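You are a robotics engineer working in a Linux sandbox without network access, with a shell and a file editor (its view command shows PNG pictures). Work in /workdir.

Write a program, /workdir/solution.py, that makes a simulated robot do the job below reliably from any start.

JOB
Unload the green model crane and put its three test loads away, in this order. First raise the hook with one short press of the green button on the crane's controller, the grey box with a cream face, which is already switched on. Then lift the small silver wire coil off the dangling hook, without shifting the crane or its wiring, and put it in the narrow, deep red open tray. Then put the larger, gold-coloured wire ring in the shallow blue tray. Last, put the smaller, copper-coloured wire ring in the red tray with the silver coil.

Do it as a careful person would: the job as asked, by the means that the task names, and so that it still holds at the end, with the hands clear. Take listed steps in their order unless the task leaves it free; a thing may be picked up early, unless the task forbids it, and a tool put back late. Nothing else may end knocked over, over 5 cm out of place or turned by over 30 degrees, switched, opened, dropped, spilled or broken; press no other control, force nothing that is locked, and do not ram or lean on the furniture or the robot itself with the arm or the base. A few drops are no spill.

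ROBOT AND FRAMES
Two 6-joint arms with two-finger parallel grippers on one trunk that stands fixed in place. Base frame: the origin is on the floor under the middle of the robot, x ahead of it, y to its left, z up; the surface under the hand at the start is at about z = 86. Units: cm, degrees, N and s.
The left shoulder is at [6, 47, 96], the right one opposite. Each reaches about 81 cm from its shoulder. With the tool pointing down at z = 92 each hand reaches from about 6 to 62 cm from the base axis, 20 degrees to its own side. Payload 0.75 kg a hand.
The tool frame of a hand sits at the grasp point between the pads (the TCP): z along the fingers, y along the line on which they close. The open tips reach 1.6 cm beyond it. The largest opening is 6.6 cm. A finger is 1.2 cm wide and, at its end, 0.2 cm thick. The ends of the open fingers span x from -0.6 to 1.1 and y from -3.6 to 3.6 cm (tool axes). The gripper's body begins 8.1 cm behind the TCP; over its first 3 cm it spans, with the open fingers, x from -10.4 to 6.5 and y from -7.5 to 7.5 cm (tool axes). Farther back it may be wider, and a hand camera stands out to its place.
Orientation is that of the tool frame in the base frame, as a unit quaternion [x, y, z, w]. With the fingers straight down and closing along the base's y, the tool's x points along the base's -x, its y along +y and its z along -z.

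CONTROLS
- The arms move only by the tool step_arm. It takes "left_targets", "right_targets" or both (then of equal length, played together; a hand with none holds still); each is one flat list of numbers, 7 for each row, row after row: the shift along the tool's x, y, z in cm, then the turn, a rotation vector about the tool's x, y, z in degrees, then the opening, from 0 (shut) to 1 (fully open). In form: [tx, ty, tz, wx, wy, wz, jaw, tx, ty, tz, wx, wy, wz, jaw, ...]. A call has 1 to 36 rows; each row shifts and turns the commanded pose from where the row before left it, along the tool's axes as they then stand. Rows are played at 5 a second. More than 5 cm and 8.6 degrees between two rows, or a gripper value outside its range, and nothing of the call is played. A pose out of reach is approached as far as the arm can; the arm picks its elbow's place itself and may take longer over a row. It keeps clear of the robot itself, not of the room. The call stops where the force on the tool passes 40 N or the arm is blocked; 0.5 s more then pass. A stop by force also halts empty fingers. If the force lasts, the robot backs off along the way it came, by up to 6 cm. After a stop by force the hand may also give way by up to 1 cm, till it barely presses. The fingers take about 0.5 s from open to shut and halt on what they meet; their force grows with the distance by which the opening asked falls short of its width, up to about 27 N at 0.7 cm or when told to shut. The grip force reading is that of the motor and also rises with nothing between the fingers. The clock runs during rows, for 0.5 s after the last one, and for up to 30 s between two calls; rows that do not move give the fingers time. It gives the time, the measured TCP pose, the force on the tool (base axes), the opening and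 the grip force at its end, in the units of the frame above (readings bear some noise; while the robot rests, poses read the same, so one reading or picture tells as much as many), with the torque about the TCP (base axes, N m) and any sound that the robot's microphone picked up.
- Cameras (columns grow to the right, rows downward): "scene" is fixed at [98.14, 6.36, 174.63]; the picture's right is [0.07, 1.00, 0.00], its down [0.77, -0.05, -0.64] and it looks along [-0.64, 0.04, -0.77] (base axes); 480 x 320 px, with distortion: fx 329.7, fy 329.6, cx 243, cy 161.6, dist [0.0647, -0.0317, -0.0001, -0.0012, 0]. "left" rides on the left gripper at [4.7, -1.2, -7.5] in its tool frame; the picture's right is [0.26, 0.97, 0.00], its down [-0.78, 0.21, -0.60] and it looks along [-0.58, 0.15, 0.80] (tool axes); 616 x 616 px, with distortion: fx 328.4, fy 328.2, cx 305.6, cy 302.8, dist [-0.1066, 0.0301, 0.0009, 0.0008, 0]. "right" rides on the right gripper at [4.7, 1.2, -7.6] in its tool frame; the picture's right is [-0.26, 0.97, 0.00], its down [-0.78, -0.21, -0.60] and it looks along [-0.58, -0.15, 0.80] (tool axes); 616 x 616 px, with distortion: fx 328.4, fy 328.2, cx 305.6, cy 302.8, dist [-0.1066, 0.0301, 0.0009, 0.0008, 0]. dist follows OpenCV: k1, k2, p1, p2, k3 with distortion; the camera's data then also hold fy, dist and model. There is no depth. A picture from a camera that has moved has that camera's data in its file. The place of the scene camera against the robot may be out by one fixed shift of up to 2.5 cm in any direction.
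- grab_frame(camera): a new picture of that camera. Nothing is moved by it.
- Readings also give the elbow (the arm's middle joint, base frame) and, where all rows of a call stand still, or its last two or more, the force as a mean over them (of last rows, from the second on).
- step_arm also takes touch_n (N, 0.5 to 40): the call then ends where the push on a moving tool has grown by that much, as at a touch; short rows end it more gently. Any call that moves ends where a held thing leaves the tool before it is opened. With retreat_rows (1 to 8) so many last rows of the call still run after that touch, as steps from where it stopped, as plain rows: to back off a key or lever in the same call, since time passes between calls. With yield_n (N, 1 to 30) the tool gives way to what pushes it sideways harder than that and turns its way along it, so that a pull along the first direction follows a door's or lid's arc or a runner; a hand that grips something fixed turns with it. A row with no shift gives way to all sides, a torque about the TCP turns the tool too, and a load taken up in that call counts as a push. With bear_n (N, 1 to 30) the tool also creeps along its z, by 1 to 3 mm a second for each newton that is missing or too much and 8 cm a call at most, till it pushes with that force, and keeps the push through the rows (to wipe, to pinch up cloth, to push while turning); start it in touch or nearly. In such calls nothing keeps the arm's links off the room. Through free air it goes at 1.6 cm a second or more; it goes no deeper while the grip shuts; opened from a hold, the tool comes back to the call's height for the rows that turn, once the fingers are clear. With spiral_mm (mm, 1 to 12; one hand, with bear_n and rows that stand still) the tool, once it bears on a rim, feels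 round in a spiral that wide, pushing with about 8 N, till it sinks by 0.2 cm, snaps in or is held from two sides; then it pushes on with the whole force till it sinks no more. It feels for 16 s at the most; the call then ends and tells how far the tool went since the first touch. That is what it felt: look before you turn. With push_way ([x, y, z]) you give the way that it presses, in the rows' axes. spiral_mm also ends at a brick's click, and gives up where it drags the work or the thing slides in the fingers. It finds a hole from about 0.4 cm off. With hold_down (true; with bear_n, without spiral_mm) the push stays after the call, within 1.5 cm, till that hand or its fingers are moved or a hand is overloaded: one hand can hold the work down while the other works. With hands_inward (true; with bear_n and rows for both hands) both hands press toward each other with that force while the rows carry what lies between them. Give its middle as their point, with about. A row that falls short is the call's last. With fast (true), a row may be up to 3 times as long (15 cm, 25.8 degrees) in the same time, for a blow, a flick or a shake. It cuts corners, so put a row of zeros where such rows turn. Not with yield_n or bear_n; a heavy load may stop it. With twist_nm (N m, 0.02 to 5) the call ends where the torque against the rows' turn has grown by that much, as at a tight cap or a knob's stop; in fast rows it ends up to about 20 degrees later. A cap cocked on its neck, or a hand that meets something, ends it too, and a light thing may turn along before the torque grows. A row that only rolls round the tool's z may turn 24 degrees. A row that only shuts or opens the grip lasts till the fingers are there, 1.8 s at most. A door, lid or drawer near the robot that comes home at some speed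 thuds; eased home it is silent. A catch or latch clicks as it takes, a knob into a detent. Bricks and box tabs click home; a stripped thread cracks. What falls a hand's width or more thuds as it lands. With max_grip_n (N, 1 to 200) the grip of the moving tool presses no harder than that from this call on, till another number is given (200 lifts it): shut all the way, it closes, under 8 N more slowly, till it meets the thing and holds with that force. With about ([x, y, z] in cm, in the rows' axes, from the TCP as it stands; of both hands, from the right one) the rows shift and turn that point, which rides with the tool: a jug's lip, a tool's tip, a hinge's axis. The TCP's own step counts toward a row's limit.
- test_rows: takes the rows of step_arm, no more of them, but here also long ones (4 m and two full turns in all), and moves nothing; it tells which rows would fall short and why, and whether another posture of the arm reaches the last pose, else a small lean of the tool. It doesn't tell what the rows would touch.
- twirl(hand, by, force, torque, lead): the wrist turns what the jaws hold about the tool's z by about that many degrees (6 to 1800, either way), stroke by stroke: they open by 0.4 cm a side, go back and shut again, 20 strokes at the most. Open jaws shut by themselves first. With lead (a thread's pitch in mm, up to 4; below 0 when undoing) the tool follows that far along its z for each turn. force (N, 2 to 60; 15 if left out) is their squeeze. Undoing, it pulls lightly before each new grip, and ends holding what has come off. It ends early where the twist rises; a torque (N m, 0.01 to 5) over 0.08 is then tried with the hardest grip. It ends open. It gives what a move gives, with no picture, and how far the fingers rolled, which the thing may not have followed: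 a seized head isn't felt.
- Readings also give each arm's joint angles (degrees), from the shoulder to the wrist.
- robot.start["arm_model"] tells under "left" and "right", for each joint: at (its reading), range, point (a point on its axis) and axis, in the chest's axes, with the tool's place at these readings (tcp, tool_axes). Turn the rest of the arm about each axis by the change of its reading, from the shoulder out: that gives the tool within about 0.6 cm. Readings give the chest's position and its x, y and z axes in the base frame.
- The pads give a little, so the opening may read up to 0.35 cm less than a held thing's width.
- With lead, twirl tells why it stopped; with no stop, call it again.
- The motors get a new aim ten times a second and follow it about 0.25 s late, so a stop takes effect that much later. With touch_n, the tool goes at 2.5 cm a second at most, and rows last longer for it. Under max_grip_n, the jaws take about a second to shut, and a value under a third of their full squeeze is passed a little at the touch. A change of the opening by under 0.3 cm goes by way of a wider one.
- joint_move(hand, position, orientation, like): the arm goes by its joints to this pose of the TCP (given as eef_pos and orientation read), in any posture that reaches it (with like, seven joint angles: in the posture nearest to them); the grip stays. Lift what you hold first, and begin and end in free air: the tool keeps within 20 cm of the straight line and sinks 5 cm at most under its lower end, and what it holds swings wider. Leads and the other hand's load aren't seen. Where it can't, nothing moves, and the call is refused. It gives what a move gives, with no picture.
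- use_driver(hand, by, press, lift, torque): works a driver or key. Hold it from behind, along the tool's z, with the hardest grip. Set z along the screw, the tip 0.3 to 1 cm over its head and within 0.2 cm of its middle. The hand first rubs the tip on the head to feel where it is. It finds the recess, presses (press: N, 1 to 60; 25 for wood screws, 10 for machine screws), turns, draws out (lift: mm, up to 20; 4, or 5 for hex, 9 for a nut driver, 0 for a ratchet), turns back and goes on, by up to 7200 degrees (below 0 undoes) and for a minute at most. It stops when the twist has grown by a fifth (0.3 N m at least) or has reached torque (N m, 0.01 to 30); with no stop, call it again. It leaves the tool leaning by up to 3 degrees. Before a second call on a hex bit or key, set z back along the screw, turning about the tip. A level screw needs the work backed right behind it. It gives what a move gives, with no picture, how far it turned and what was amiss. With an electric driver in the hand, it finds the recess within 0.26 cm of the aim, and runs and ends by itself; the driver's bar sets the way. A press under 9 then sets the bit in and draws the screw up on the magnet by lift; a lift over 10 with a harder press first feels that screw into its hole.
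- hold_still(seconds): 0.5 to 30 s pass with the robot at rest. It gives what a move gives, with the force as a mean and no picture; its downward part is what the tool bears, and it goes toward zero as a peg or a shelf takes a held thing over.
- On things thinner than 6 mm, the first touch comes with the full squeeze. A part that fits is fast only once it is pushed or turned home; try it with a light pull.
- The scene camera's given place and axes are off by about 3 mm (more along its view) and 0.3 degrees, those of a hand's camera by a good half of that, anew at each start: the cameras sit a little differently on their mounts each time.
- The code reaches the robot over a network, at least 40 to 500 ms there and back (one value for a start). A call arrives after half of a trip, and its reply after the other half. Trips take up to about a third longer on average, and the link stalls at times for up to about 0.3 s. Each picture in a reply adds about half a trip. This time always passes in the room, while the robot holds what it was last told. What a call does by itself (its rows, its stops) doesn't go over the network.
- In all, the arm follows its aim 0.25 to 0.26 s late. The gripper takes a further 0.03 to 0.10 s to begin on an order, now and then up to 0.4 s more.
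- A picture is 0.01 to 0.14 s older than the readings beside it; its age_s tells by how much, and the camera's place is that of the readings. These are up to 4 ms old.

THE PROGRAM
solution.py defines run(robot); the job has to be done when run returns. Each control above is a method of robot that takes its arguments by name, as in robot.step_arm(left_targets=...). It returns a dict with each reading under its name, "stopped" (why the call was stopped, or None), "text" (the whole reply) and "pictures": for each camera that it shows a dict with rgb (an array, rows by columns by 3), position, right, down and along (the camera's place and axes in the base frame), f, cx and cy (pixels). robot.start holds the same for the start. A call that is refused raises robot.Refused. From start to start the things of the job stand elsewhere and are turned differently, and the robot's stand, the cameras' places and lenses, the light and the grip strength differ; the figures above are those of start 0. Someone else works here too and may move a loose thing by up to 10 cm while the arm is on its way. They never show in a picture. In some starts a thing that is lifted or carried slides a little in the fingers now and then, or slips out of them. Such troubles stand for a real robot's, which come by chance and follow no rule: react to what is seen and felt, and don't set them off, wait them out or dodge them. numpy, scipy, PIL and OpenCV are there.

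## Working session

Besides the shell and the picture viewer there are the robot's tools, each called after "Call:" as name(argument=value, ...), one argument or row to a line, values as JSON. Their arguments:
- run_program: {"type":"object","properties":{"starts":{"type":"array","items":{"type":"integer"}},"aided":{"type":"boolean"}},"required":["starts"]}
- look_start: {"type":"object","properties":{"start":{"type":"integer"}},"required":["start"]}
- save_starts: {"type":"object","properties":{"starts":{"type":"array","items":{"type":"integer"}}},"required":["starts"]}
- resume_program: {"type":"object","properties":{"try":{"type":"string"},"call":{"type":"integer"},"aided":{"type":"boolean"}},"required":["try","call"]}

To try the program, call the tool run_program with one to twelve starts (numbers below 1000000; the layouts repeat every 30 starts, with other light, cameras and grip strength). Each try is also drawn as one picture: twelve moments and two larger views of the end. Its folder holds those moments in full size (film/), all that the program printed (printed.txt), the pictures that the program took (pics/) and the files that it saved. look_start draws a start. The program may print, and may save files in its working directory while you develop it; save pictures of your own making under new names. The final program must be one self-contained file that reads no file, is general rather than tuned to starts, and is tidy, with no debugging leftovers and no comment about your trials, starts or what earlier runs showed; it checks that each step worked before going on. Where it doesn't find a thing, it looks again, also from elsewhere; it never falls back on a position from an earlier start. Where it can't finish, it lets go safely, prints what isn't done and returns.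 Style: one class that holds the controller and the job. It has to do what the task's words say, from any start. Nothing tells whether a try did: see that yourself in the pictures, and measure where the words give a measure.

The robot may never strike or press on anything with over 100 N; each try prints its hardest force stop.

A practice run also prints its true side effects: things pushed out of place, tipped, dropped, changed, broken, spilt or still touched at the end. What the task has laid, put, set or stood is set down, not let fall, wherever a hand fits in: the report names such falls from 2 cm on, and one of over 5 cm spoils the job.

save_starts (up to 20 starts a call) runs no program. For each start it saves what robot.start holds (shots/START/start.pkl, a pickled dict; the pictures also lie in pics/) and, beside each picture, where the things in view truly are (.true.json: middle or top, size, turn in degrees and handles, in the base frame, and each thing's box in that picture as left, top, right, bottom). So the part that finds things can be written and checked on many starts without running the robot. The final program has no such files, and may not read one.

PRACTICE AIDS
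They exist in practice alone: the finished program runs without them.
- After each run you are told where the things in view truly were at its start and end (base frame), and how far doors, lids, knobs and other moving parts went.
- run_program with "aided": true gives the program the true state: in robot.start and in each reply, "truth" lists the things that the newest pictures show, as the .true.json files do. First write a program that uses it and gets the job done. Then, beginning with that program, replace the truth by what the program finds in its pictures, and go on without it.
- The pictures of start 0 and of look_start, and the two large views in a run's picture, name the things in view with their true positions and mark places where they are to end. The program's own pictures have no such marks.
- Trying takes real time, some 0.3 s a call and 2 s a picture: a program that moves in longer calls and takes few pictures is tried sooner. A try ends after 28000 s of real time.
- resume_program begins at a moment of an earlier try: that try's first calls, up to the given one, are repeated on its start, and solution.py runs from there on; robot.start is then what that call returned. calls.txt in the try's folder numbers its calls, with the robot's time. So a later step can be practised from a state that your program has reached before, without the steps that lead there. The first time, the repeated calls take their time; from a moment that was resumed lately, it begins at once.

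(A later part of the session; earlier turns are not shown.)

Call:
run_program(
  starts=[229,230,231,232,234,235,236,237,238,239],
)

```text
start 229: the program ran to its end; ended at 273 s after 115 calls; force stops 0; side effects: none; picture: runs/040_start229/film.png
truly, at the start (base frame, cm): hook up button middle [54.2, 15.0, 90.3], slid to -0.0 (shut 0.0, open 0.3); solder coil middle [62.3, -5.5, 91.7], turned -118.0 degrees; small red tray middle [34.3, 3.0, 87.0], turned 111.0 degrees; brass wire coil middle [42.7, -22.0, 86.2], turned -90.0 degrees; blue load tray middle [34.2, -22.8, 86.4], turned -157.0 degrees; copper wire coil middle [47.7, -12.0, 86.2], turned -90.0 degrees; hook down button middle [54.2, 12.0, 90.3], slid to -0.0 (shut 0.0, open 0.3); swing right button middle [54.2, 19.4, 90.3], slid to -0.0 (shut 0.0, open 0.3); speed dial middle [57.7, 12.5, 90.7], turned to -0.0 degrees (shut -60.0, open 60.0); swing left button middle [54.2, 22.4, 90.3], slid to -0.0 (shut 0.0, open 0.3); crane controller middle [55.8, 17.2, 88.0], turned -90.0 degrees; control cable middle [56.7, 2.3, 86.3]; crane power switch middle [57.9, 22.1, 90.3], turned to 12.0 degrees (shut -12.0, open 12.0); hoist line middle [62.3, -5.5, 96.3], slid to 0.0 (shut -4.4, open 6.9); crane hook middle [62.3, -5.5, 93.7], turned to -0.0 degrees (shut -100.0, open 100.0); connector box middle [60.2, -5.9, 88.0], turned -85.0 degrees
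truly, at the end (base frame, cm): hook up button middle [54.2, 15.0, 90.3], slid to -0.0 (shut 0.0, open 0.3); solder coil middle [34.0, 2.8, 86.6], turned -109.0 degrees; small red tray middle [34.3, 3.0, 87.0], turned 111.0 degrees; brass wire coil middle [34.0, -23.0, 86.6], turned -41.0 degrees; blue load tray middle [34.2, -22.8, 86.4], turned -157.0 degrees; blue shop towel middle [37.3, 61.3, 86.1]; crane controller cord middle [51.7, 50.1, 87.0]; swing left button middle [54.2, 22.4, 90.3], slid to -0.0 (shut 0.0, open 0.3); swing right button middle [54.2, 19.4, 90.3], slid to -0.0 (shut 0.0, open 0.3); crane power switch middle [57.9, 22.1, 90.3], turned to 12.0 degrees (shut -12.0, open 12.0); hoist line middle [62.3, -5.4, 98.0], slid to -1.65 (shut -4.4, open 6.9); steel rule middle [62.3, -16.7, 86.0], turned -77.0 degrees; crane hook middle [62.3, -5.4, 95.4], turned to 2.9 degrees (shut -100.0, open 100.0); connector box middle [60.2, -5.9, 88.0], turned -85.0 degrees; practice circuit board middle [61.8, 37.0, 86.5], turned -90.0 degrees; crane controller middle [55.8, 17.2, 88.0], turned -90.0 degrees
truly, parts that move: hook up button slides from 0 (shut) to 3 (open) mm: -0 at the start, -0 to -0 on the way, -0 at the end; hook down button slides from 0 (shut) to 3 (open) mm: -0 at the start, -0 to -0 on the way, -0 at the end; swing right button slides from 0 (shut) to 3 (open) mm: -0 at the start, -0 to -0 on the way, -0 at the end; speed dial turns from -60 (shut) to 60 (open) degrees: -0 at the start, -0 to -0 on the way, 0 at the end; swing left button slides from 0 (shut) to 3 (open) mm: -0 at the start, -0 to -0 on the way, -0 at the end; crane power switch turns from -12 (shut) to 12 (open) degrees: 12 at the start, 12 to 12 on the way, 12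 at the end; hoist line slides from -44 (shut) to 69 (open) mm: 0 at the start, -16.5 to 0 on the way, -16.5 at the end; crane hook turns from -100 (shut) to 100 (open) degrees: -0 at the start, -0.1 to 2.9 on the way, 2.9 at the end
Done: raise the hook
Done: put the silver load in the red tray
Done: put the gold load in the blue tray
Done: put the copper load in the red tray

start 230: the program ran to its end; ended at 284 s after 133 calls; force stops 0; side effects: none; picture: runs/040_start230/film.png
truly, at the start (base frame, cm): hook up button middle [49.2, 15.0, 90.3], slid to -0.0 (shut 0.0, open 0.3); solder coil middle [57.3, -5.5, 91.7], turned -118.0 degrees; small red tray middle [32.9, 8.4, 87.0], turned -3.0 degrees; brass wire coil middle [37.7, -22.0, 86.2], turned -90.0 degrees; blue load tray middle [27.9, -12.0, 86.4], turned 139.0 degrees; copper wire coil middle [42.7, -12.0, 86.2], turned -90.0 degrees; hoist line middle [57.3, -5.5, 96.3], slid to 0.0 (shut -4.4, open 6.9); hook down button middle [49.2, 12.0, 90.3], slid to -0.0 (shut 0.0, open 0.3); crane hook middle [57.3, -5.5, 93.7], turned to -0.0 degrees (shut -100.0, open 100.0); connector box middle [55.2, -5.9, 88.0], turned -85.0 degrees; swing right button middle [49.2, 19.4, 90.3], slid to -0.0 (shut 0.0, open 0.3); steel rule middle [57.3, -16.7, 86.0], turned -77.0 degrees; crane boom middle [62.0, -10.4, 95.2], turned to -0.0 degrees (shut 0.0, open 360.0); speed dial middle [52.7, 12.5, 90.7], turned to -0.0 degrees (shut -60.0, open 60.0); swing left button middle [49.2, 22.4, 90.3], slid to -0.0 (shut 0.0, open 0.3); control cable middle [51.7, 2.3, 86.3]
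truly, at the end (base frame, cm): hook up button middle [49.2, 15.0, 90.3], slid to -0.0 (shut 0.0, open 0.3); solder coil middle [33.1, 7.8, 86.6], turned -126.0 degrees; small red tray middle [32.9, 8.4, 87.0], turned -3.0 degrees; brass wire coil middle [27.8, -12.0, 86.6], turned -82.0 degrees; blue load tray middle [27.9, -12.0, 86.4], turned 139.0 degrees; crane controller cord middle [46.7, 50.1, 87.0]; swing left button middle [49.2, 22.4, 90.3], slid to -0.0 (shut 0.0, open 0.3); blue shop towel middle [32.3, 61.3, 86.1]; swing right button middle [49.2, 19.4, 90.3], slid to -0.0 (shut 0.0, open 0.3); hoist line middle [57.3, -5.5, 98.7], slid to -1.07 (shut -3.0, open 4.6); hoist line middle [57.3, -5.5, 97.9], slid to -1.61 (shut -4.4, open 6.9); crane power switch middle [52.9, 22.1, 90.3], turned to 12.0 degrees (shut -12.0, open 12.0); steel rule middle [57.3, -16.7, 86.0], turned -77.0 degrees; crane hook middle [57.3, -5.4, 95.3], turned to 3.0 degrees (shut -100.0, open 100.0); connector box middle [55.2, -5.9, 88.0], turned -85.0 degrees; crane boom middle [62.0, -10.4, 95.2], turned to 0.0 degrees (shut 0.0, open 360.0)
truly, parts that move: hook up button slides from 0 (shut) to 3 (open) mm: -0 at the start, -0 to -0 on the way, -0 at the end; hoist line slides from -44 (shut) to 69 (open) mm: 0 at the start, -16.1 to 0 on the way, -16.1 at the end; hook down button slides from 0 (shut) to 3 (open) mm: -0 at the start, -0 to -0 on the way, -0 at the end; crane hook turns from -100 (shut) to 100 (open) degrees: -0 at the start, -0 to 3 on the way, 3 at the end; swing right button slides from 0 (shut) to 3 (open) mm: -0 at the start, -0 to -0 on the way, -0 at the end; crane boom turns from 0 (shut) to 360 (open) degrees: -0 at the start, -0 to -0 on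 the way, 0 at the end; speed dial turns from -60 (shut) to 60 (open) degrees: -0 at the start, -0 to -0 on the way, -0 at the end; swing left button slides from 0 (shut) to 3 (open) mm: -0 at the start, -0 to -0 on the way, -0 at the end
Done: raise the hook
Done: put the silver load in the red tray
Done: put the gold load in the blue tray
Looking again: stopped in row 5 (right hand): the held thing left the tool; the commanded pose is now the measured one
Done: put the copper load in the red tray

start 231: the program ran to its end; ended at 286 s after 113 calls; force stops 0; side effects: none; picture: runs/040_start231/film.png
truly, at the start (base frame, cm): hook up button middle [54.2, 15.0, 90.3], slid to -0.0 (shut 0.0, open 0.3); solder coil middle [62.3, -5.5, 91.7], turned -118.0 degrees; small red tray middle [48.3, -4.8, 87.0], turned 127.0 degrees; brass wire coil middle [42.7, -22.0, 86.2], turned -90.0 degrees; blue load tray middle [32.7, -5.4, 86.4], turned 15.0 degrees; copper wire coil middle [47.7, -12.0, 86.2], turned -90.0 degrees; blue shop towel middle [37.3, 61.3, 86.1]; crane controller plug middle [55.3, 69.0, 90.3], turned -90.0 degrees; crane controller cord middle [51.7, 50.1, 87.0]; hoist line middle [62.3, -5.5, 96.3], slid to 0.0 (shut -4.4, open 6.9); crane hook middle [62.3, -5.5, 93.7], turned to -0.0 degrees (shut -100.0, open 100.0); connector box middle [60.2, -5.9, 88.0], turned -85.0 degrees; control cable middle [56.7, 2.3, 86.3]; steel rule middle [62.3, -16.7, 86.0], turned -77.0 degrees; crane boom middle [67.0, -10.4, 95.2], turned to -0.0 degrees (shut 0.0, open 360.0); driver board middle [62.2, -3.1, 87.0], turned -90.0 degrees
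truly, at the end (base frame, cm): hook up button middle [54.2, 15.0, 90.3], slid to -0.0 (shut 0.0, open 0.3); solder coil middle [48.5, -4.7, 86.6], turned 169.0 degrees; small red tray middle [48.3, -4.8, 87.0], turned 127.0 degrees; brass wire coil middle [32.5, -5.6, 86.6], turned -48.0 degrees; blue load tray middle [32.7, -5.4, 86.4], turned 15.0 degrees; copper wire coil middle [48.3, -4.6, 86.9], turned -99.0 degrees; crane controller cord middle [51.7, 50.1, 87.0]; swing left button middle [54.2, 22.4, 90.3], slid to -0.0 (shut 0.0, open 0.3); swing right button middle [54.2, 19.4, 90.3], slid to -0.0 (shut 0.0, open 0.3); crane power switch middle [57.9, 22.1, 90.3], turned to 12.0 degrees (shut -12.0, open 12.0); steel rule middle [62.3, -16.7, 86.0], turned -77.0 degrees; hoist line middle [62.4, -5.5, 98.0], slid to -1.66 (shut -4.4, open 6.9); crane controller middle [55.8, 17.2, 88.0], turned -90.0 degrees; crane hook middle [62.4, -5.5, 95.4], turned to 4.0 degrees (shut -100.0, open 100.0); connector box middle [60.2, -5.9, 88.0], turned -85.0 degrees; hook down button middle [54.2, 12.0, 90.3], slid to -0.0 (shut 0.0, open 0.3)
truly, parts that move: hook up button slides from 0 (shut) to 3 (open) mm: -0 at the start, -0 to -0 on the way, -0 at the end; hoist line slides from -44 (shut) to 69 (open) mm: 0 at the start, -16.6 to 0 on the way, -16.6 at the end; crane hook turns from -100 (shut) to 100 (open) degrees: -0 at the start, -0.1 to 4 on the way, 4 at the end; crane boom turns from 0 (shut) to 360 (open) degrees: -0 at the start, -0 to -0 on the way, 0 at the end; swing left button slides from 0 (shut) to 3 (open) mm: -0 at the start, -0 to -0 on the way, -0 at the end; swing right button slides from 0 (shut) to 3 (open) mm: -0 at the start, -0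 to -0 on the way, -0 at the end; crane power switch turns from -12 (shut) to 12 (open) degrees: 12 at the start, 12 to 12 on the way, 12 at the end; hook down button slides from 0 (shut) to 3 (open) mm: -0 at the start, -0 to -0 on the way, -0 at the end
Done: raise the hook
Done: put the silver load in the red tray
Done: put the gold load in the blue tray
Done: put the copper load in the red tray

start 232: the program ran to its end; ended at 250 s after 119 calls; force stops 0; side effects: none; picture: runs/040_start232/film.png
truly, at the start (base frame, cm): hook up button middle [54.2, 15.0, 90.3], slid to -0.0 (shut 0.0, open 0.3); solder coil middle [62.3, -5.5, 91.7], turned -118.0 degrees; small red tray middle [32.4, -1.5, 87.0], turned 159.0 degrees; brass wire coil middle [42.7, -22.0, 86.2], turned -90.0 degrees; blue load tray middle [31.4, -19.3, 86.4], turned -77.0 degrees; copper wire coil middle [47.7, -12.0, 86.2], turned -90.0 degrees; blue shop towel middle [37.3, 61.3, 86.1]; crane controller plug middle [55.3, 69.0, 90.3], turned -90.0 degrees; crane controller cord middle [51.7, 50.1, 87.0]; hoist line middle [62.3, -5.5, 96.3], slid to 0.0 (shut -4.4, open 6.9); soldering iron rest middle [67.1, 54.0, 88.3], turned -90.0 degrees; crane hook middle [62.3, -5.5, 93.7], turned to -0.0 degrees (shut -100.0, open 100.0); soldering iron middle [67.6, 54.0, 89.7], turned 180.0 degrees; connector box middle [60.2, -5.9, 88.0], turned -85.0 degrees; solder reel middle [73.0, 66.0, 87.4], turned -90.0 degrees; crane boom middle [67.0, -10.4, 95.2], turned to -0.0 degrees (shut 0.0, open 360.0)
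truly, at the end (base frame, cm): hook up button middle [54.2, 15.0, 90.3], slid to -0.0 (shut 0.0, open 0.3); solder coil middle [32.6, -1.6, 86.6], turned -140.0 degrees; small red tray middle [32.4, -1.5, 87.0], turned 159.0 degrees; brass wire coil middle [31.2, -19.1, 86.6], turned -113.0 degrees; blue load tray middle [31.4, -19.3, 86.4], turned -77.0 degrees; copper wire coil middle [32.3, -1.2, 86.9], turned -160.0 degrees; crane controller cord middle [51.7, 50.1, 87.0]; swing left button middle [54.2, 22.4, 90.3], slid to -0.0 (shut 0.0, open 0.3); swing right button middle [54.2, 19.4, 90.3], slid to -0.0 (shut 0.0, open 0.3); crane power switch middle [57.9, 22.1, 90.3], turned to 12.0 degrees (shut -12.0, open 12.0); steel rule middle [62.3, -16.7, 86.0], turned -77.0 degrees; crane controller middle [55.8, 17.2, 88.0], turned -90.0 degrees; hoist line middle [62.3, -5.4, 97.8], slid to -1.49 (shut -4.4, open 6.9); crane hook middle [62.3, -5.4, 95.2], turned to -0.1 degrees (shut -100.0, open 100.0); connector box middle [60.2, -5.9, 88.0], turned -85.0 degrees; hook down button middle [54.2, 12.0, 90.3], slid to -0.0 (shut 0.0, open 0.3)
truly, parts that move: hook up button slides from 0 (shut) to 3 (open) mm: -0 at the start, -0 to -0 on the way, -0 at the end; hoist line slides from -44 (shut) to 69 (open) mm: 0 at the start, -14.9 to 0 on the way, -14.9 at the end; crane hook turns from -100 (shut) to 100 (open) degrees: -0 at the start, -0.3 to -0 on the way, -0.1 at the end; crane boom turns from 0 (shut) to 360 (open) degrees: -0 at the start, -0 to -0 on the way, -0 at the end; swing left button slides from 0 (shut) to 3 (open) mm: -0 at the start, -0 to -0 on the way, -0 at the end; swing right button slides from 0 (shut) to 3 (open) mm: -0 at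 the start, -0 to -0 on the way, -0 at the end; crane power switch turns from -12 (shut) to 12 (open) degrees: 12 at the start, 12 to 12 on the way, 12 at the end; hook down button slides from 0 (shut) to 3 (open) mm: -0 at the start, -0 to -0 on the way, -0 at the end
Done: raise the hook
Done: put the silver load in the red tray
Done: put the gold load in the blue tray
Done: put the copper load in the red tray

start 234: the program ran to its end; ended at 272 s after 117 calls; force stops 0; side effects: none; picture: runs/040_start234/film.png
truly, at the start (base frame, cm): hook up button middle [49.2, 20.0, 90.3], slid to -0.0 (shut 0.0, open 0.3); solder coil middle [57.3, -0.5, 91.7], turned -118.0 degrees; small red tray middle [31.6, 14.1, 87.0], turned 134.0 degrees; brass wire coil middle [37.7, -17.0, 86.2], turned -90.0 degrees; blue load tray middle [35.9, -12.8, 86.4], turned -175.0 degrees; copper wire coil middle [42.7, -7.0, 86.2], turned -90.0 degrees; blue shop towel middle [32.3, 66.3, 86.1]; crane controller plug middle [50.3, 74.0, 90.3], turned -90.0 degrees; crane controller cord middle [46.7, 55.1, 87.0]; hoist line middle [57.3, -0.5, 96.3], slid to 0.0 (shut -4.4, open 6.9); crane hook middle [57.3, -0.5, 93.7], turned to -0.0 degrees (shut -100.0, open 100.0); connector box middle [55.2, -0.9, 88.0], turned -85.0 degrees; control cable middle [51.7, 7.3, 86.3]; soldering iron rest middle [62.1, 59.0, 88.3], turned -90.0 degrees; steel rule middle [57.3, -11.7, 86.0], turned -77.0 degrees; crane boom middle [62.0, -5.4, 95.2], turned to -0.0 degrees (shut 0.0, open 360.0)
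truly, at the end (base frame, cm): hook up button middle [49.2, 20.0, 90.3], slid to -0.0 (shut 0.0, open 0.3); solder coil middle [32.1, 14.1, 86.6], turned -171.0 degrees; small red tray middle [31.6, 14.1, 87.0], turned 133.0 degrees; brass wire coil middle [36.0, -12.7, 86.6], turned 127.0 degrees; blue load tray middle [35.9, -12.8, 86.4], turned -175.0 degrees; swing left button middle [49.2, 27.4, 90.3], slid to -0.0 (shut 0.0, open 0.3); swing right button middle [49.2, 24.4, 90.3], slid to -0.0 (shut 0.0, open 0.3); crane power switch middle [52.9, 27.1, 90.3], turned to 12.0 degrees (shut -12.0, open 12.0); crane controller cord middle [46.7, 55.1, 87.0]; crane controller middle [50.8, 22.2, 88.0], turned -90.0 degrees; hook down button middle [49.2, 17.0, 90.3], slid to -0.0 (shut 0.0, open 0.3); practice circuit board middle [56.8, 42.0, 86.5], turned -90.0 degrees; speed dial middle [52.7, 17.5, 90.7], turned to -0.0 degrees (shut -60.0, open 60.0); cell tester middle [51.5, -44.5, 87.1], turned -90.0 degrees; steel rule middle [57.3, -11.7, 86.0], turned -77.0 degrees; blue shop towel middle [32.3, 66.3, 86.1]
truly, parts that move: hook up button slides from 0 (shut) to 3 (open) mm: -0 at the start, -0 to -0 on the way, -0 at the end; hoist line slides from -44 (shut) to 69 (open) mm: 0 at the start, -16.7 to 0 on the way, -16.3 at the end; crane hook turns from -100 (shut) to 100 (open) degrees: -0 at the start, -5.1 to 0.1 on the way, -5.1 at the end; crane boom turns from 0 (shut) to 360 (open) degrees: -0 at the start, -0 to -0 on the way, -0 at the end; swing left button slides from 0 (shut) to 3 (open) mm: -0 at the start, -0 to -0 on the way, -0 at the end; swing right button slides from 0 (shut) to 3 (open) mm: -0 at the start, -0 to -0 on the way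, -0 at the end; crane power switch turns from -12 (shut) to 12 (open) degrees: 12 at the start, 12 to 12 on the way, 12 at the end; hook down button slides from 0 (shut) to 3 (open) mm: -0 at the start, -0 to -0 on the way, -0 at the end
Done: raise the hook
Done: put the silver load in the red tray
Done: put the gold load in the blue tray
Done: put the copper load in the red tray

start 235: the program ran to its end; ended at 245 s after 119 calls; force stops 0; side effects: none; picture: runs/040_start235/film.png
truly, at the start (base frame, cm): hook up button middle [54.2, 15.0, 90.3], slid to -0.0 (shut 0.0, open 0.3); solder coil middle [62.3, -5.5, 91.7], turned -118.0 degrees; small red tray middle [36.6, 0.0, 87.0], turned -110.0 degrees; brass wire coil middle [42.7, -22.0, 86.2], turned -90.0 degrees; blue load tray middle [33.5, -22.2, 86.4], turned -33.0 degrees; copper wire coil middle [47.7, -12.0, 86.2], turned -90.0 degrees; blue shop towel middle [37.3, 61.3, 86.1]; crane controller plug middle [55.3, 69.0, 90.3], turned -90.0 degrees; crane controller cord middle [51.7, 50.1, 87.0]; hoist line middle [62.3, -5.5, 96.3], slid to 0.0 (shut -4.4, open 6.9); crane hook middle [62.3, -5.5, 93.7], turned to -0.0 degrees (shut -100.0, open 100.0); connector box middle [60.2, -5.9, 88.0], turned -85.0 degrees; steel rule middle [62.3, -16.7, 86.0], turned -77.0 degrees; crane boom middle [67.0, -10.4, 95.2], turned to -0.0 degrees (shut 0.0, open 360.0); control cable middle [56.7, 2.3, 86.3]; soldering iron rest middle [67.1, 54.0, 88.3], turned -90.0 degrees
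truly, at the end (base frame, cm): hook up button middle [54.2, 15.0, 90.3], slid to -0.0 (shut 0.0, open 0.3); solder coil middle [36.1, 0.2, 86.6], turned -148.0 degrees; small red tray middle [36.6, 0.0, 87.0], turned -110.0 degrees; brass wire coil middle [33.1, -22.1, 86.6], turned -82.0 degrees; blue load tray middle [33.5, -22.2, 86.4], turned -33.0 degrees; copper wire coil middle [36.5, 0.0, 86.9], turned -74.0 degrees; crane controller cord middle [51.7, 50.1, 87.0]; swing left button middle [54.2, 22.4, 90.3], slid to -0.0 (shut 0.0, open 0.3); swing right button middle [54.2, 19.4, 90.3], slid to -0.0 (shut 0.0, open 0.3); crane power switch middle [57.9, 22.1, 90.3], turned to 12.0 degrees (shut -12.0, open 12.0); steel rule middle [62.3, -16.7, 86.0], turned -77.0 degrees; crane controller middle [55.8, 17.2, 88.0], turned -90.0 degrees; hoist line middle [62.3, -5.5, 97.9], slid to -1.62 (shut -4.4, open 6.9); crane hook middle [62.3, -5.5, 95.3], turned to 2.3 degrees (shut -100.0, open 100.0); connector box middle [60.2, -5.9, 88.0], turned -85.0 degrees; hook down button middle [54.2, 12.0, 90.3], slid to -0.0 (shut 0.0, open 0.3)
truly, parts that move: hook up button slides from 0 (shut) to 3 (open) mm: -0 at the start, -0 to -0 on the way, -0 at the end; hoist line slides from -44 (shut) to 69 (open) mm: 0 at the start, -19.8 to 0 on the way, -16.2 at the end; crane hook turns from -100 (shut) to 100 (open) degrees: -0 at the start, -0.2 to 2.3 on the way, 2.3 at the end; crane boom turns from 0 (shut) to 360 (open) degrees: -0 at the start, -0 to -0 on the way, 0 at the end; swing left button slides from 0 (shut) to 3 (open) mm: -0 at the start, -0 to -0 on the way, -0 at the end; swing right button slides from 0 (shut) to 3 (open) mm: -0 at the start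, -0 to -0 on the way, -0 at the end; crane power switch turns from -12 (shut) to 12 (open) degrees: 12 at the start, 12 to 12 on the way, 12 at the end; hook down button slides from 0 (shut) to 3 (open) mm: -0 at the start, -0 to -0 on the way, -0 at the end
Done: raise the hook
Done: put the silver load in the red tray
Done: put the gold load in the blue tray
Done: put the copper load in the red tray

start 236: the program ran to its end; ended at 254 s after 127 calls; force stops 0; side effects: none; picture: runs/040_start236/film.png
truly, at the start (base frame, cm): hook up button middle [54.2, 15.0, 90.3], slid to -0.0 (shut 0.0, open 0.3); small red tray middle [40.9, 1.7, 87.0], turned -137.0 degrees; brass wire coil middle [42.7, -22.0, 86.2], turned -90.0 degrees; blue load tray middle [32.1, -14.2, 86.4], turned 23.0 degrees; blue shop towel middle [37.3, 61.3, 86.1]; crane controller plug middle [55.3, 69.0, 90.3], turned -90.0 degrees; crane controller cord middle [51.7, 50.1, 87.0]; steel rule middle [62.3, -16.7, 86.0], turned -77.0 degrees; connector box middle [60.2, -5.9, 88.0], turned -85.0 degrees; crane boom middle [67.0, -10.4, 95.2], turned to -0.0 degrees (shut 0.0, open 360.0); model crane middle [66.4, -12.0, 89.8], turned -90.0 degrees; big flat screwdriver middle [68.0, -29.8, 87.5], turned 63.0 degrees; soldering iron rest middle [67.1, 54.0, 88.3], turned -90.0 degrees; slewing gear middle [66.2, -10.0, 88.1], turned to -0.0 degrees (shut 0.0, open 360.0); cell tester middle [56.5, -49.5, 87.1], turned -90.0 degrees; control cable middle [56.7, 2.3, 86.3]
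truly, at the end (base frame, cm): hook up button middle [54.2, 15.0, 90.3], slid to -0.0 (shut 0.0, open 0.3); solder coil middle [41.0, 1.5, 86.6], turned -99.0 degrees; small red tray middle [40.9, 1.8, 87.0], turned -137.0 degrees; brass wire coil middle [31.8, -14.5, 86.6], turned -36.0 degrees; blue load tray middle [32.1, -14.2, 86.4], turned 23.0 degrees; copper wire coil middle [40.8, 2.2, 86.8], turned -92.0 degrees; crane controller cord middle [51.7, 50.1, 87.0]; blue shop towel middle [37.3, 61.3, 86.1]; swing left button middle [54.2, 22.4, 90.3], slid to -0.0 (shut 0.0, open 0.3); swing right button middle [54.2, 19.4, 90.3], slid to -0.0 (shut 0.0, open 0.3); crane power switch middle [57.9, 22.1, 90.3], turned to 12.0 degrees (shut -12.0, open 12.0); practice circuit board middle [61.8, 37.0, 86.5], turned -90.0 degrees; crane controller middle [55.8, 17.2, 88.0], turned -90.0 degrees; steel rule middle [62.3, -16.7, 86.0], turned -77.0 degrees; hoist line middle [62.3, -5.4, 97.9], slid to -1.61 (shut -4.4, open 6.9); crane hook middle [62.3, -5.4, 95.3], turned to 0.7 degrees (shut -100.0, open 100.0)
truly, parts that move: hook up button slides from 0 (shut) to 3 (open) mm: -0 at the start, -0 to -0 on the way, -0 at the end; crane boom turns from 0 (shut) to 360 (open) degrees: -0 at the start, -0 to -0 on the way, 0 at the end; slewing gear turns from 0 (shut) to 360 (open) degrees: -0 at the start, -0 to -0 on the way, 0 at the end; swing left button slides from 0 (shut) to 3 (open) mm: -0 at the start, -0 to -0 on the way, -0 at the end; swing right button slides from 0 (shut) to 3 (open) mm: -0 at the start, -0 to -0 on the way, -0 at the end; crane power switch turns from -12 (shut) to 12 (open) degrees: 12 at the start, 12 to 12 on the way, 12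 at the end; hook down button slides from 0 (shut) to 3 (open) mm: -0 at the start, -0 to -0 on the way, -0 at the end; speed dial turns from -60 (shut) to 60 (open) degrees: -0 at the start, -0 to -0 on the way, 0 at the end
Done: raise the hook
Done: put the silver load in the red tray
Done: put the gold load in the blue tray
Done: put the copper load in the red tray

start 237: the program ran to its end; ended at 253 s after 122 calls; force stops 0; side effects: none; picture: runs/040_start237/film.png
truly, at the start (base frame, cm): hook up button middle [59.2, 10.0, 90.3], slid to -0.0 (shut 0.0, open 0.3); small red tray middle [43.9, -0.3, 87.0], turned -173.0 degrees; brass wire coil middle [47.7, -27.0, 86.2], turned -90.0 degrees; blue load tray middle [42.5, -19.1, 86.4], turned -115.0 degrees; blue shop towel middle [42.3, 56.3, 86.1]; crane controller plug middle [60.3, 64.0, 90.3], turned -90.0 degrees; crane controller cord middle [56.7, 45.1, 87.0]; steel rule middle [67.3, -21.7, 86.0], turned -77.0 degrees; connector box middle [65.2, -10.9, 88.0], turned -85.0 degrees; crane boom middle [72.0, -15.4, 95.2], turned to -0.0 degrees (shut 0.0, open 360.0); big flat screwdriver middle [73.0, -34.8, 87.5], turned 63.0 degrees; model crane middle [71.4, -17.0, 89.8], turned -90.0 degrees; slewing gear middle [71.2, -15.1, 88.1], turned to -0.0 degrees (shut 0.0, open 360.0); cell tester middle [61.5, -54.5, 87.1], turned -90.0 degrees; control cable middle [61.7, -2.7, 86.3]; AA cell middle [69.6, -51.2, 86.7], turned -6.0 degrees
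truly, at the end (base frame, cm): hook up button middle [59.2, 10.0, 90.3], slid to -0.0 (shut 0.0, open 0.3); solder coil middle [43.8, -0.5, 86.6], turned -111.0 degrees; small red tray middle [43.9, -0.3, 87.0], turned -173.0 degrees; brass wire coil middle [42.4, -19.0, 86.6], turned -151.0 degrees; blue load tray middle [42.5, -19.1, 86.4], turned -115.0 degrees; copper wire coil middle [43.8, 0.3, 86.8], turned -127.0 degrees; blue shop towel middle [42.3, 56.3, 86.1]; crane controller cord middle [56.7, 45.1, 87.0]; swing left button middle [59.2, 17.4, 90.3], slid to -0.0 (shut 0.0, open 0.3); hoist line middle [67.4, -10.5, 98.0], slid to -1.65 (shut -4.4, open 6.9); crane hook middle [67.4, -10.5, 95.4], turned to 6.1 degrees (shut -100.0, open 100.0); connector box middle [65.2, -10.9, 88.0], turned -85.0 degrees; swing right button middle [59.2, 14.4, 90.3], slid to -0.0 (shut 0.0, open 0.3); steel rule middle [67.3, -21.7, 86.0], turned -77.0 degrees; control cable middle [61.7, -2.7, 86.3]; crane power switch middle [62.9, 17.1, 90.3], turned to 12.0 degrees (shut -12.0, open 12.0)
truly, parts that move: hook up button slides from 0 (shut) to 3 (open) mm: -0 at the start, -0 to -0 on the way, -0 at the end; crane boom turns from 0 (shut) to 360 (open) degrees: -0 at the start, -0 to -0 on the way, 0 at the end; slewing gear turns from 0 (shut) to 360 (open) degrees: -0 at the start, -0 to -0 on the way, 0 at the end; swing left button slides from 0 (shut) to 3 (open) mm: -0 at the start, -0 to -0 on the way, -0 at the end; swing right button slides from 0 (shut) to 3 (open) mm: -0 at the start, -0 to -0 on the way, -0 at the end; crane power switch turns from -12 (shut) to 12 (open) degrees: 12 at the start, 12 to 12 on the way, 12 at the end; hoist line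 slides from -44 (shut) to 69 (open) mm: 0 at the start, -16.5 to 0 on the way, -16.5 at the end; crane hook turns from -100 (shut) to 100 (open) degrees: -0 at the start, -0.1 to 6.1 on the way, 6.1 at the end
Done: raise the hook
Done: put the silver load in the red tray
Done: put the gold load in the blue tray
Done: put the copper load in the red tray

start 238: the program ran to its end; ended at 245 s after 124 calls; force stops 0; side effects: none; picture: runs/040_start238/film.png
truly, at the start (base frame, cm): hook up button middle [49.2, 15.0, 90.3], slid to -0.0 (shut 0.0, open 0.3); solder coil middle [57.3, -5.5, 91.7], turned -118.0 degrees; small red tray middle [30.4, 5.9, 87.0], turned -141.0 degrees; brass wire coil middle [37.7, -22.0, 86.2], turned -90.0 degrees; blue load tray middle [45.2, -4.6, 86.4], turned 150.0 degrees; copper wire coil middle [42.7, -12.0, 86.2], turned -90.0 degrees; crane controller plug middle [50.3, 69.0, 90.3], turned -90.0 degrees; blue shop towel middle [32.3, 61.3, 86.1]; crane controller cord middle [46.7, 50.1, 87.0]; hoist line middle [57.3, -5.5, 96.3], slid to 0.0 (shut -4.4, open 6.9); crane hook middle [57.3, -5.5, 93.7], turned to -0.0 degrees (shut -100.0, open 100.0); connector box middle [55.2, -5.9, 88.0], turned -85.0 degrees; steel rule middle [57.3, -16.7, 86.0], turned -77.0 degrees; crane boom middle [62.0, -10.4, 95.2], turned to -0.0 degrees (shut 0.0, open 360.0); control cable middle [51.7, 2.3, 86.3]; model crane middle [61.4, -12.0, 89.8], turned -90.0 degrees
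truly, at the end (base frame, cm): hook up button middle [49.2, 15.0, 90.3], slid to -0.0 (shut 0.0, open 0.3); solder coil middle [30.3, 6.1, 86.6], turned -95.0 degrees; small red tray middle [30.4, 5.9, 87.0], turned -141.0 degrees; brass wire coil middle [45.0, -4.5, 86.6], turned -81.0 degrees; blue load tray middle [45.2, -4.6, 86.4], turned 150.0 degrees; crane controller cord middle [46.7, 50.1, 87.0]; swing left button middle [49.2, 22.4, 90.3], slid to -0.0 (shut 0.0, open 0.3); blue shop towel middle [32.3, 61.3, 86.1]; swing right button middle [49.2, 19.4, 90.3], slid to -0.0 (shut 0.0, open 0.3); crane power switch middle [52.9, 22.1, 90.3], turned to 12.0 degrees (shut -12.0, open 12.0); practice circuit board middle [56.8, 37.0, 86.5], turned -90.0 degrees; steel rule middle [57.3, -16.7, 86.0], turned -77.0 degrees; hoist line middle [57.4, -5.5, 97.9], slid to -1.63 (shut -4.4, open 6.9); crane hook middle [57.3, -5.5, 95.4], turned to 5.2 degrees (shut -100.0, open 100.0); connector box middle [55.2, -5.9, 88.0], turned -85.0 degrees; crane controller middle [50.8, 17.2, 88.0], turned -90.0 degrees
truly, parts that move: hook up button slides from 0 (shut) to 3 (open) mm: -0 at the start, -0 to -0 on the way, -0 at the end; hoist line slides from -44 (shut) to 69 (open) mm: 0 at the start, -16.3 to 0 on the way, -16.3 at the end; crane hook turns from -100 (shut) to 100 (open) degrees: -0 at the start, -0 to 5.2 on the way, 5.2 at the end; crane boom turns from 0 (shut) to 360 (open) degrees: -0 at the start, -0 to -0 on the way, 0 at the end; swing left button slides from 0 (shut) to 3 (open) mm: -0 at the start, -0 to -0 on the way, -0 at the end; swing right button slides from 0 (shut) to 3 (open) mm: -0 at the start, -0 to -0 on the way, -0 at the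 end; crane power switch turns from -12 (shut) to 12 (open) degrees: 12 at the start, 12 to 12 on the way, 12 at the end; hook down button slides from 0 (shut) to 3 (open) mm: -0 at the start, -0 to -0 on the way, -0 at the end
Done: raise the hook
Done: put the silver load in the red tray
Done: put the gold load in the blue tray
Done: put the copper load in the red tray

start 239: the program ran to its end; ended at 264 s after 119 calls; force stops 0; side effects: none; picture: runs/040_start239/film.png
truly, at the start (base frame, cm): hook up button middle [54.2, 15.0, 90.3], slid to -0.0 (shut 0.0, open 0.3); solder coil middle [62.3, -5.5, 91.7], turned -118.0 degrees; small red tray middle [52.4, -8.0, 87.0], turned 125.0 degrees; brass wire coil middle [42.7, -22.0, 86.2], turned -90.0 degrees; blue load tray middle [37.3, -13.3, 86.4], turned 83.0 degrees; copper wire coil middle [47.7, -12.0, 86.2], turned -90.0 degrees; blue shop towel middle [37.3, 61.3, 86.1]; crane controller plug middle [55.3, 69.0, 90.3], turned -90.0 degrees; crane controller cord middle [51.7, 50.1, 87.0]; steel rule middle [62.3, -16.7, 86.0], turned -77.0 degrees; connector box middle [60.2, -5.9, 88.0], turned -85.0 degrees; crane boom middle [67.0, -10.4, 95.2], turned to -0.0 degrees (shut 0.0, open 360.0); model crane middle [66.4, -12.0, 89.8], turned -90.0 degrees; slewing gear middle [66.2, -10.1, 88.1], turned to -0.0 degrees (shut 0.0, open 360.0); big flat screwdriver middle [68.0, -29.8, 87.5], turned 63.0 degrees; control cable middle [56.7, 2.3, 86.3]
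truly, at the end (base frame, cm): hook up button middle [54.2, 15.0, 90.3], slid to -0.0 (shut 0.0, open 0.3); solder coil middle [52.3, -8.0, 86.6], turned -104.0 degrees; small red tray middle [52.4, -8.0, 87.0], turned 125.0 degrees; brass wire coil middle [37.2, -13.2, 86.6], turned -131.0 degrees; blue load tray middle [37.3, -13.3, 86.4], turned 83.0 degrees; copper wire coil middle [53.1, -7.4, 86.8], turned 162.0 degrees; crane controller cord middle [51.7, 50.1, 87.0]; blue shop towel middle [37.3, 61.3, 86.1]; swing left button middle [54.2, 22.4, 90.3], slid to -0.0 (shut 0.0, open 0.3); swing right button middle [54.2, 19.4, 90.3], slid to -0.0 (shut 0.0, open 0.3); crane power switch middle [57.9, 22.1, 90.3], turned to 12.0 degrees (shut -12.0, open 12.0); practice circuit board middle [61.8, 37.0, 86.5], turned -90.0 degrees; crane controller middle [55.8, 17.2, 88.0], turned -90.0 degrees; steel rule middle [62.3, -16.7, 86.0], turned -77.0 degrees; hoist line middle [62.4, -5.5, 97.9], slid to -1.6 (shut -4.4, open 6.9); crane hook middle [62.3, -5.5, 95.3], turned to 5.1 degrees (shut -100.0, open 100.0)
truly, parts that move: hook up button slides from 0 (shut) to 3 (open) mm: -0 at the start, -0 to -0 on the way, -0 at the end; crane boom turns from 0 (shut) to 360 (open) degrees: -0 at the start, -0 to -0 on the way, 0 at the end; slewing gear turns from 0 (shut) to 360 (open) degrees: -0 at the start, -0 to -0 on the way, 0 at the end; swing left button slides from 0 (shut) to 3 (open) mm: -0 at the start, -0 to -0 on the way, -0 at the end; swing right button slides from 0 (shut) to 3 (open) mm: -0 at the start, -0 to -0 on the way, -0 at the end; crane power switch turns from -12 (shut) to 12 (open) degrees: 12 at the start, 12 to 12 on the way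, 12 at the end; hook down button slides from 0 (shut) to 3 (open) mm: -0 at the start, -0 to -0 on the way, -0 at the end; speed dial turns from -60 (shut) to 60 (open) degrees: -0 at the start, -0 to -0 on the way, -0 at the end
Done: raise the hook
Done: put the silver load in the red tray
Done: put the gold load in the blue tray
Done: put the copper load in the red tray
```

```bash
cd /workdir && python tmp/ends.py 040 && cp tmp/v.png tmp/ends040.png && cat tmp/ends.py && cat tmp/two.py && ls runs/040_start230 runs/040_start230/film && cat runs/040_start230/printed.txt && tail -40 runs/040_start230/calls.txt
```

```text
040_start229 4; 040_start230 4; 040_start231 4; 040_start232 4; 040_start234 4; 040_start235 4; 040_start236 4; 040_start237 4; 040_start238 4; 040_start239 4; """sheet of the program's last looks into the trays: python tmp/ends.py <prefix>"""
import sys,glob,cv2,numpy as np,os
ims=[]
for d in sorted(glob.glob(f'runs/{sys.argv[1]}_start*'),key=lambda s:int(s.split('start')[1])):
    P=sorted(glob.glob(d+'/pics/*right.png'));im=cv2.imread(P[-1]).astype(float)
    b,g,r=np.moveaxis(cv2.GaussianBlur(im,(0,0),1),2,0);m=((r-g-2*abs(g-b))/(r+12)>0.25).astype(np.uint8)
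    n,l,st,c=cv2.connectedComponentsWithStats(cv2.morphologyEx(m,cv2.MORPH_CLOSE,np.ones((9,9))));k=1+st[1:,4].argmax();x,y=c[k]
    cr=cv2.resize(cv2.getRectSubPix(im.astype(np.uint8),(190,190),(x,y)),(200,200));cv2.putText(cr,d.split('start')[1],(3,14),0,0.5,(255,0,0),2);ims.append(cr)
    print(d[5:],open(d+'/printed.txt').read().count('Done:'),end='; ')
while len(ims)%6: ims.append(ims[0]*0)
cv2.imwrite('tmp/v.png',np.vstack([np.hstack(ims[r:r+6]) for r in range(0,len(ims),6)]))
import glob,cv2,numpy as np,sys
P=[p for p in sorted(glob.glob(f'runs/{sys.argv[1]}/pics/*.png')) if '/000_' not in p][int(sys.argv[2]):int(sys.argv[3])]
ims=[]
for p in P:
    im=cv2.imread(p);im=cv2.resize(im[110:450,140:480],(330,330));cv2.putText(im,p.split('/')[-1],(3,16),0,0.6,(0,0,255),2);ims.append(im)
while len(ims)%4: ims.append(ims[0]*0)
cv2.imwrite('tmp/v.png',np.vstack([np.hstack(ims[r:r+4]) for r in range(0,len(ims),4)]))
runs/040_start230:
calls.txt
film
film.png
pics
printed.txt
solution.py

runs/040_start230/film:
00_0s.png
01_19s.png
02_39s.png
03_64s.png
04_85s.png
05_103s.png
06_120s.png
07_149s.png
08_178s.png
09_210s.png
10_246s.png
11_284s.png
Done: raise the hook
Done: put the silver load in the red tray
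Done: put the gold load in the blue tray
Looking again: stopped in row 5 (right hand): the held thing left the tool; the commanded pose is now the measured one
Done: put the copper load in the red tray
94 198.9 s grab_frame
95 201.2 s step_arm
96 204.1 s step_arm
97 204.3 s grab_frame
98 208.0 s step_arm
99 209.8 s step_arm
100 209.9 s grab_frame
101 213.6 s step_arm
102 215.5 s step_arm
103 218.3 s step_arm
104 220.9 s step_arm
105 223.4 s step_arm
106 224.9 s step_arm
107 226.2 s step_arm
108 227.5 s step_arm
109 231.0 s step_arm
110 231.2 s grab_frame
111 233.2 s step_arm
112 236.4 s step_arm
113 236.6 s grab_frame
114 239.7 s step_arm
115 241.4 s step_arm
116 241.6 s grab_frame
117 244.8 s step_arm
118 246.3 s step_arm
119 247.9 s step_arm
120 250.0 s step_arm
121 252.8 s step_arm
122 255.4 s step_arm
123 260.9 s step_arm
124 261.1 s grab_frame
125 263.6 s step_arm
126 265.7 s step_arm
127 267.2 s step_arm
128 269.1 s step_arm
129 272.5 s step_arm
130 273.8 s step_arm
131 277.4 s step_arm
132 277.5 s grab_frame
133 283.7 s step_arm
```

View /workdir/tmp/ends040.png

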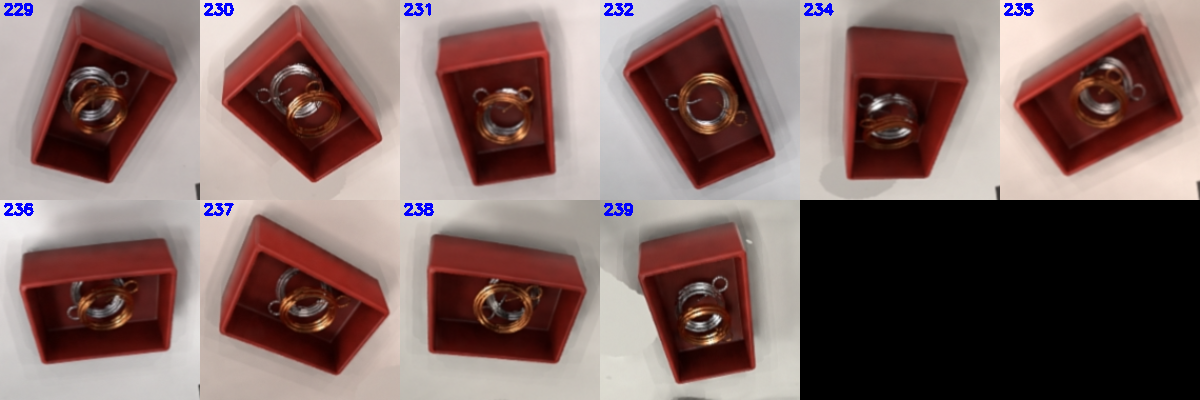

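View /workdir/runs/040_start230/film.png

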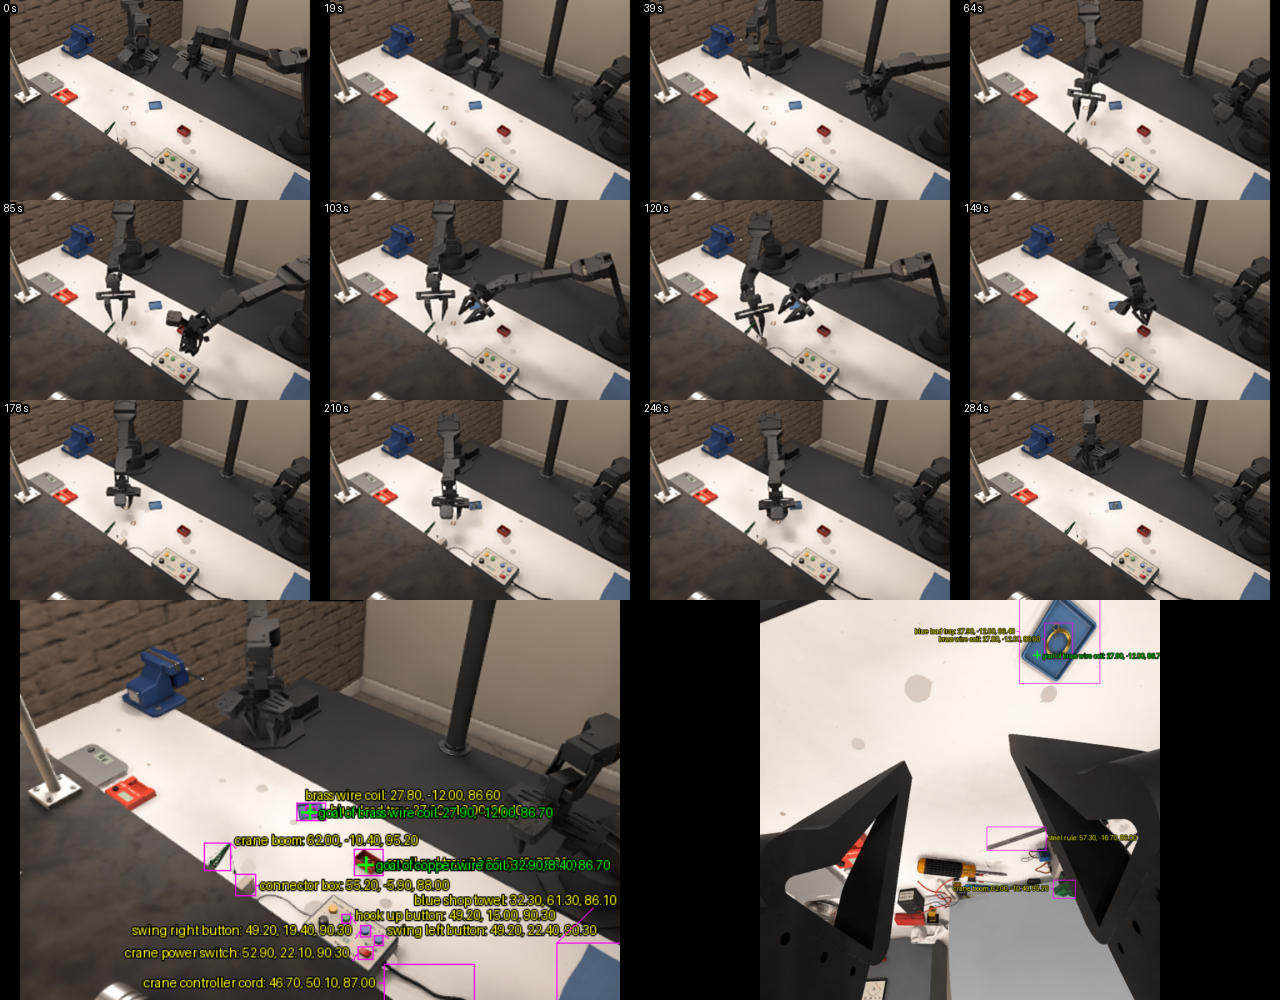

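```bash
cd /workdir && cat > tmp/blue.py <<'E'
import glob,cv2,numpy as np
rows=[]
for d in ['038_start212','039_start222','039_start225']:
    P=[p for p in sorted(glob.glob(f'runs/{d}/pics/*right.png'))][-8:]
    ims=[]
    for p in P:
        im=cv2.imread(p); f=cv2.GaussianBlur(im.astype(float),(0,0),1); b,g,r=np.moveaxis(f,2,0)
        m=((b-r)/(b+12)>0.25).astype(np.uint8)
        n,l,st,c=cv2.connectedComponentsWithStats(cv2.morphologyEx(m,cv2.MORPH_CLOSE,np.ones((9,9))))
        if n>1 and st[1:,4].max()>1200:
            x,y=c[1+st[1:,4].argmax()]; cr=cv2.resize(cv2.getRectSubPix(im,(220,220),(x,y)),(170,170))
        else: cr=cv2.resize(im,(170,170))
        cv2.putText(cr,d[-3:]+' '+p.split('/')[-1][:3],(3,14),0,0.5,(0,0,255),2); ims.append(cr)
    rows.append(np.hstack(ims))
cv2.imwrite('tmp/blue.png',np.vstack(rows))
E
python tmp/blue.py; for d in runs/03[89]_start* runs/040_start*; do echo "$d $(grep -c Done: $d/printed.txt) $(grep -v Done: $d/printed.txt | cut -c1-140 | tr '\n' '|')"; done; cmp solution.py runs/040_start239/solution.py && echo same; grep -n -E "open\(|truth|imwrite|np\.save|pickle|TODO" solution.py
```

```text
runs/038_start210 4 
runs/038_start211 4 
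runs/038_start212 4 
runs/038_start213 4 
runs/038_start214 4 
runs/038_start215 4 
runs/038_start216 4 
runs/038_start217 4 
runs/038_start218 4 
runs/038_start233 4 
runs/039_start219 4 
runs/039_start220 4 The press was cut short: stopped in row 3 (left hand): the force on the tool passed its limit at 40 N (the readings are from after the stop)|Looking again: stopped in row 16 (right hand): the held thing left the tool; the commanded pose is now the measured one|
runs/039_start221 4 
runs/039_start222 4 
runs/039_start223 4 
runs/039_start224 4 Looking again: stopped in row 5 (right hand): the held thing left the tool; the commanded pose is now the measured one|
runs/039_start225 4 
runs/039_start226 4 
runs/039_start227 4 
runs/039_start228 4 
runs/040_start229 4 
runs/040_start230 4 Looking again: stopped in row 5 (right hand): the held thing left the tool; the commanded pose is now the measured one|
runs/040_start231 4 
runs/040_start232 4 
runs/040_start234 4 
runs/040_start235 4 
runs/040_start236 4 
runs/040_start237 4 
runs/040_start238 4 
runs/040_start239 4 
same
```

View /workdir/tmp/blue.png

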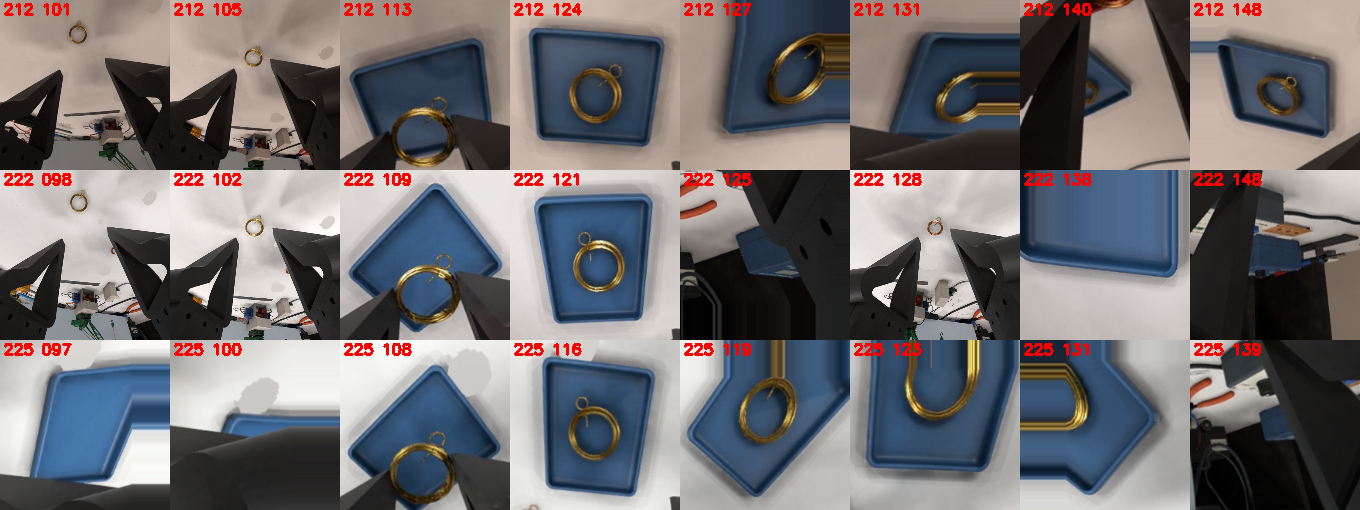

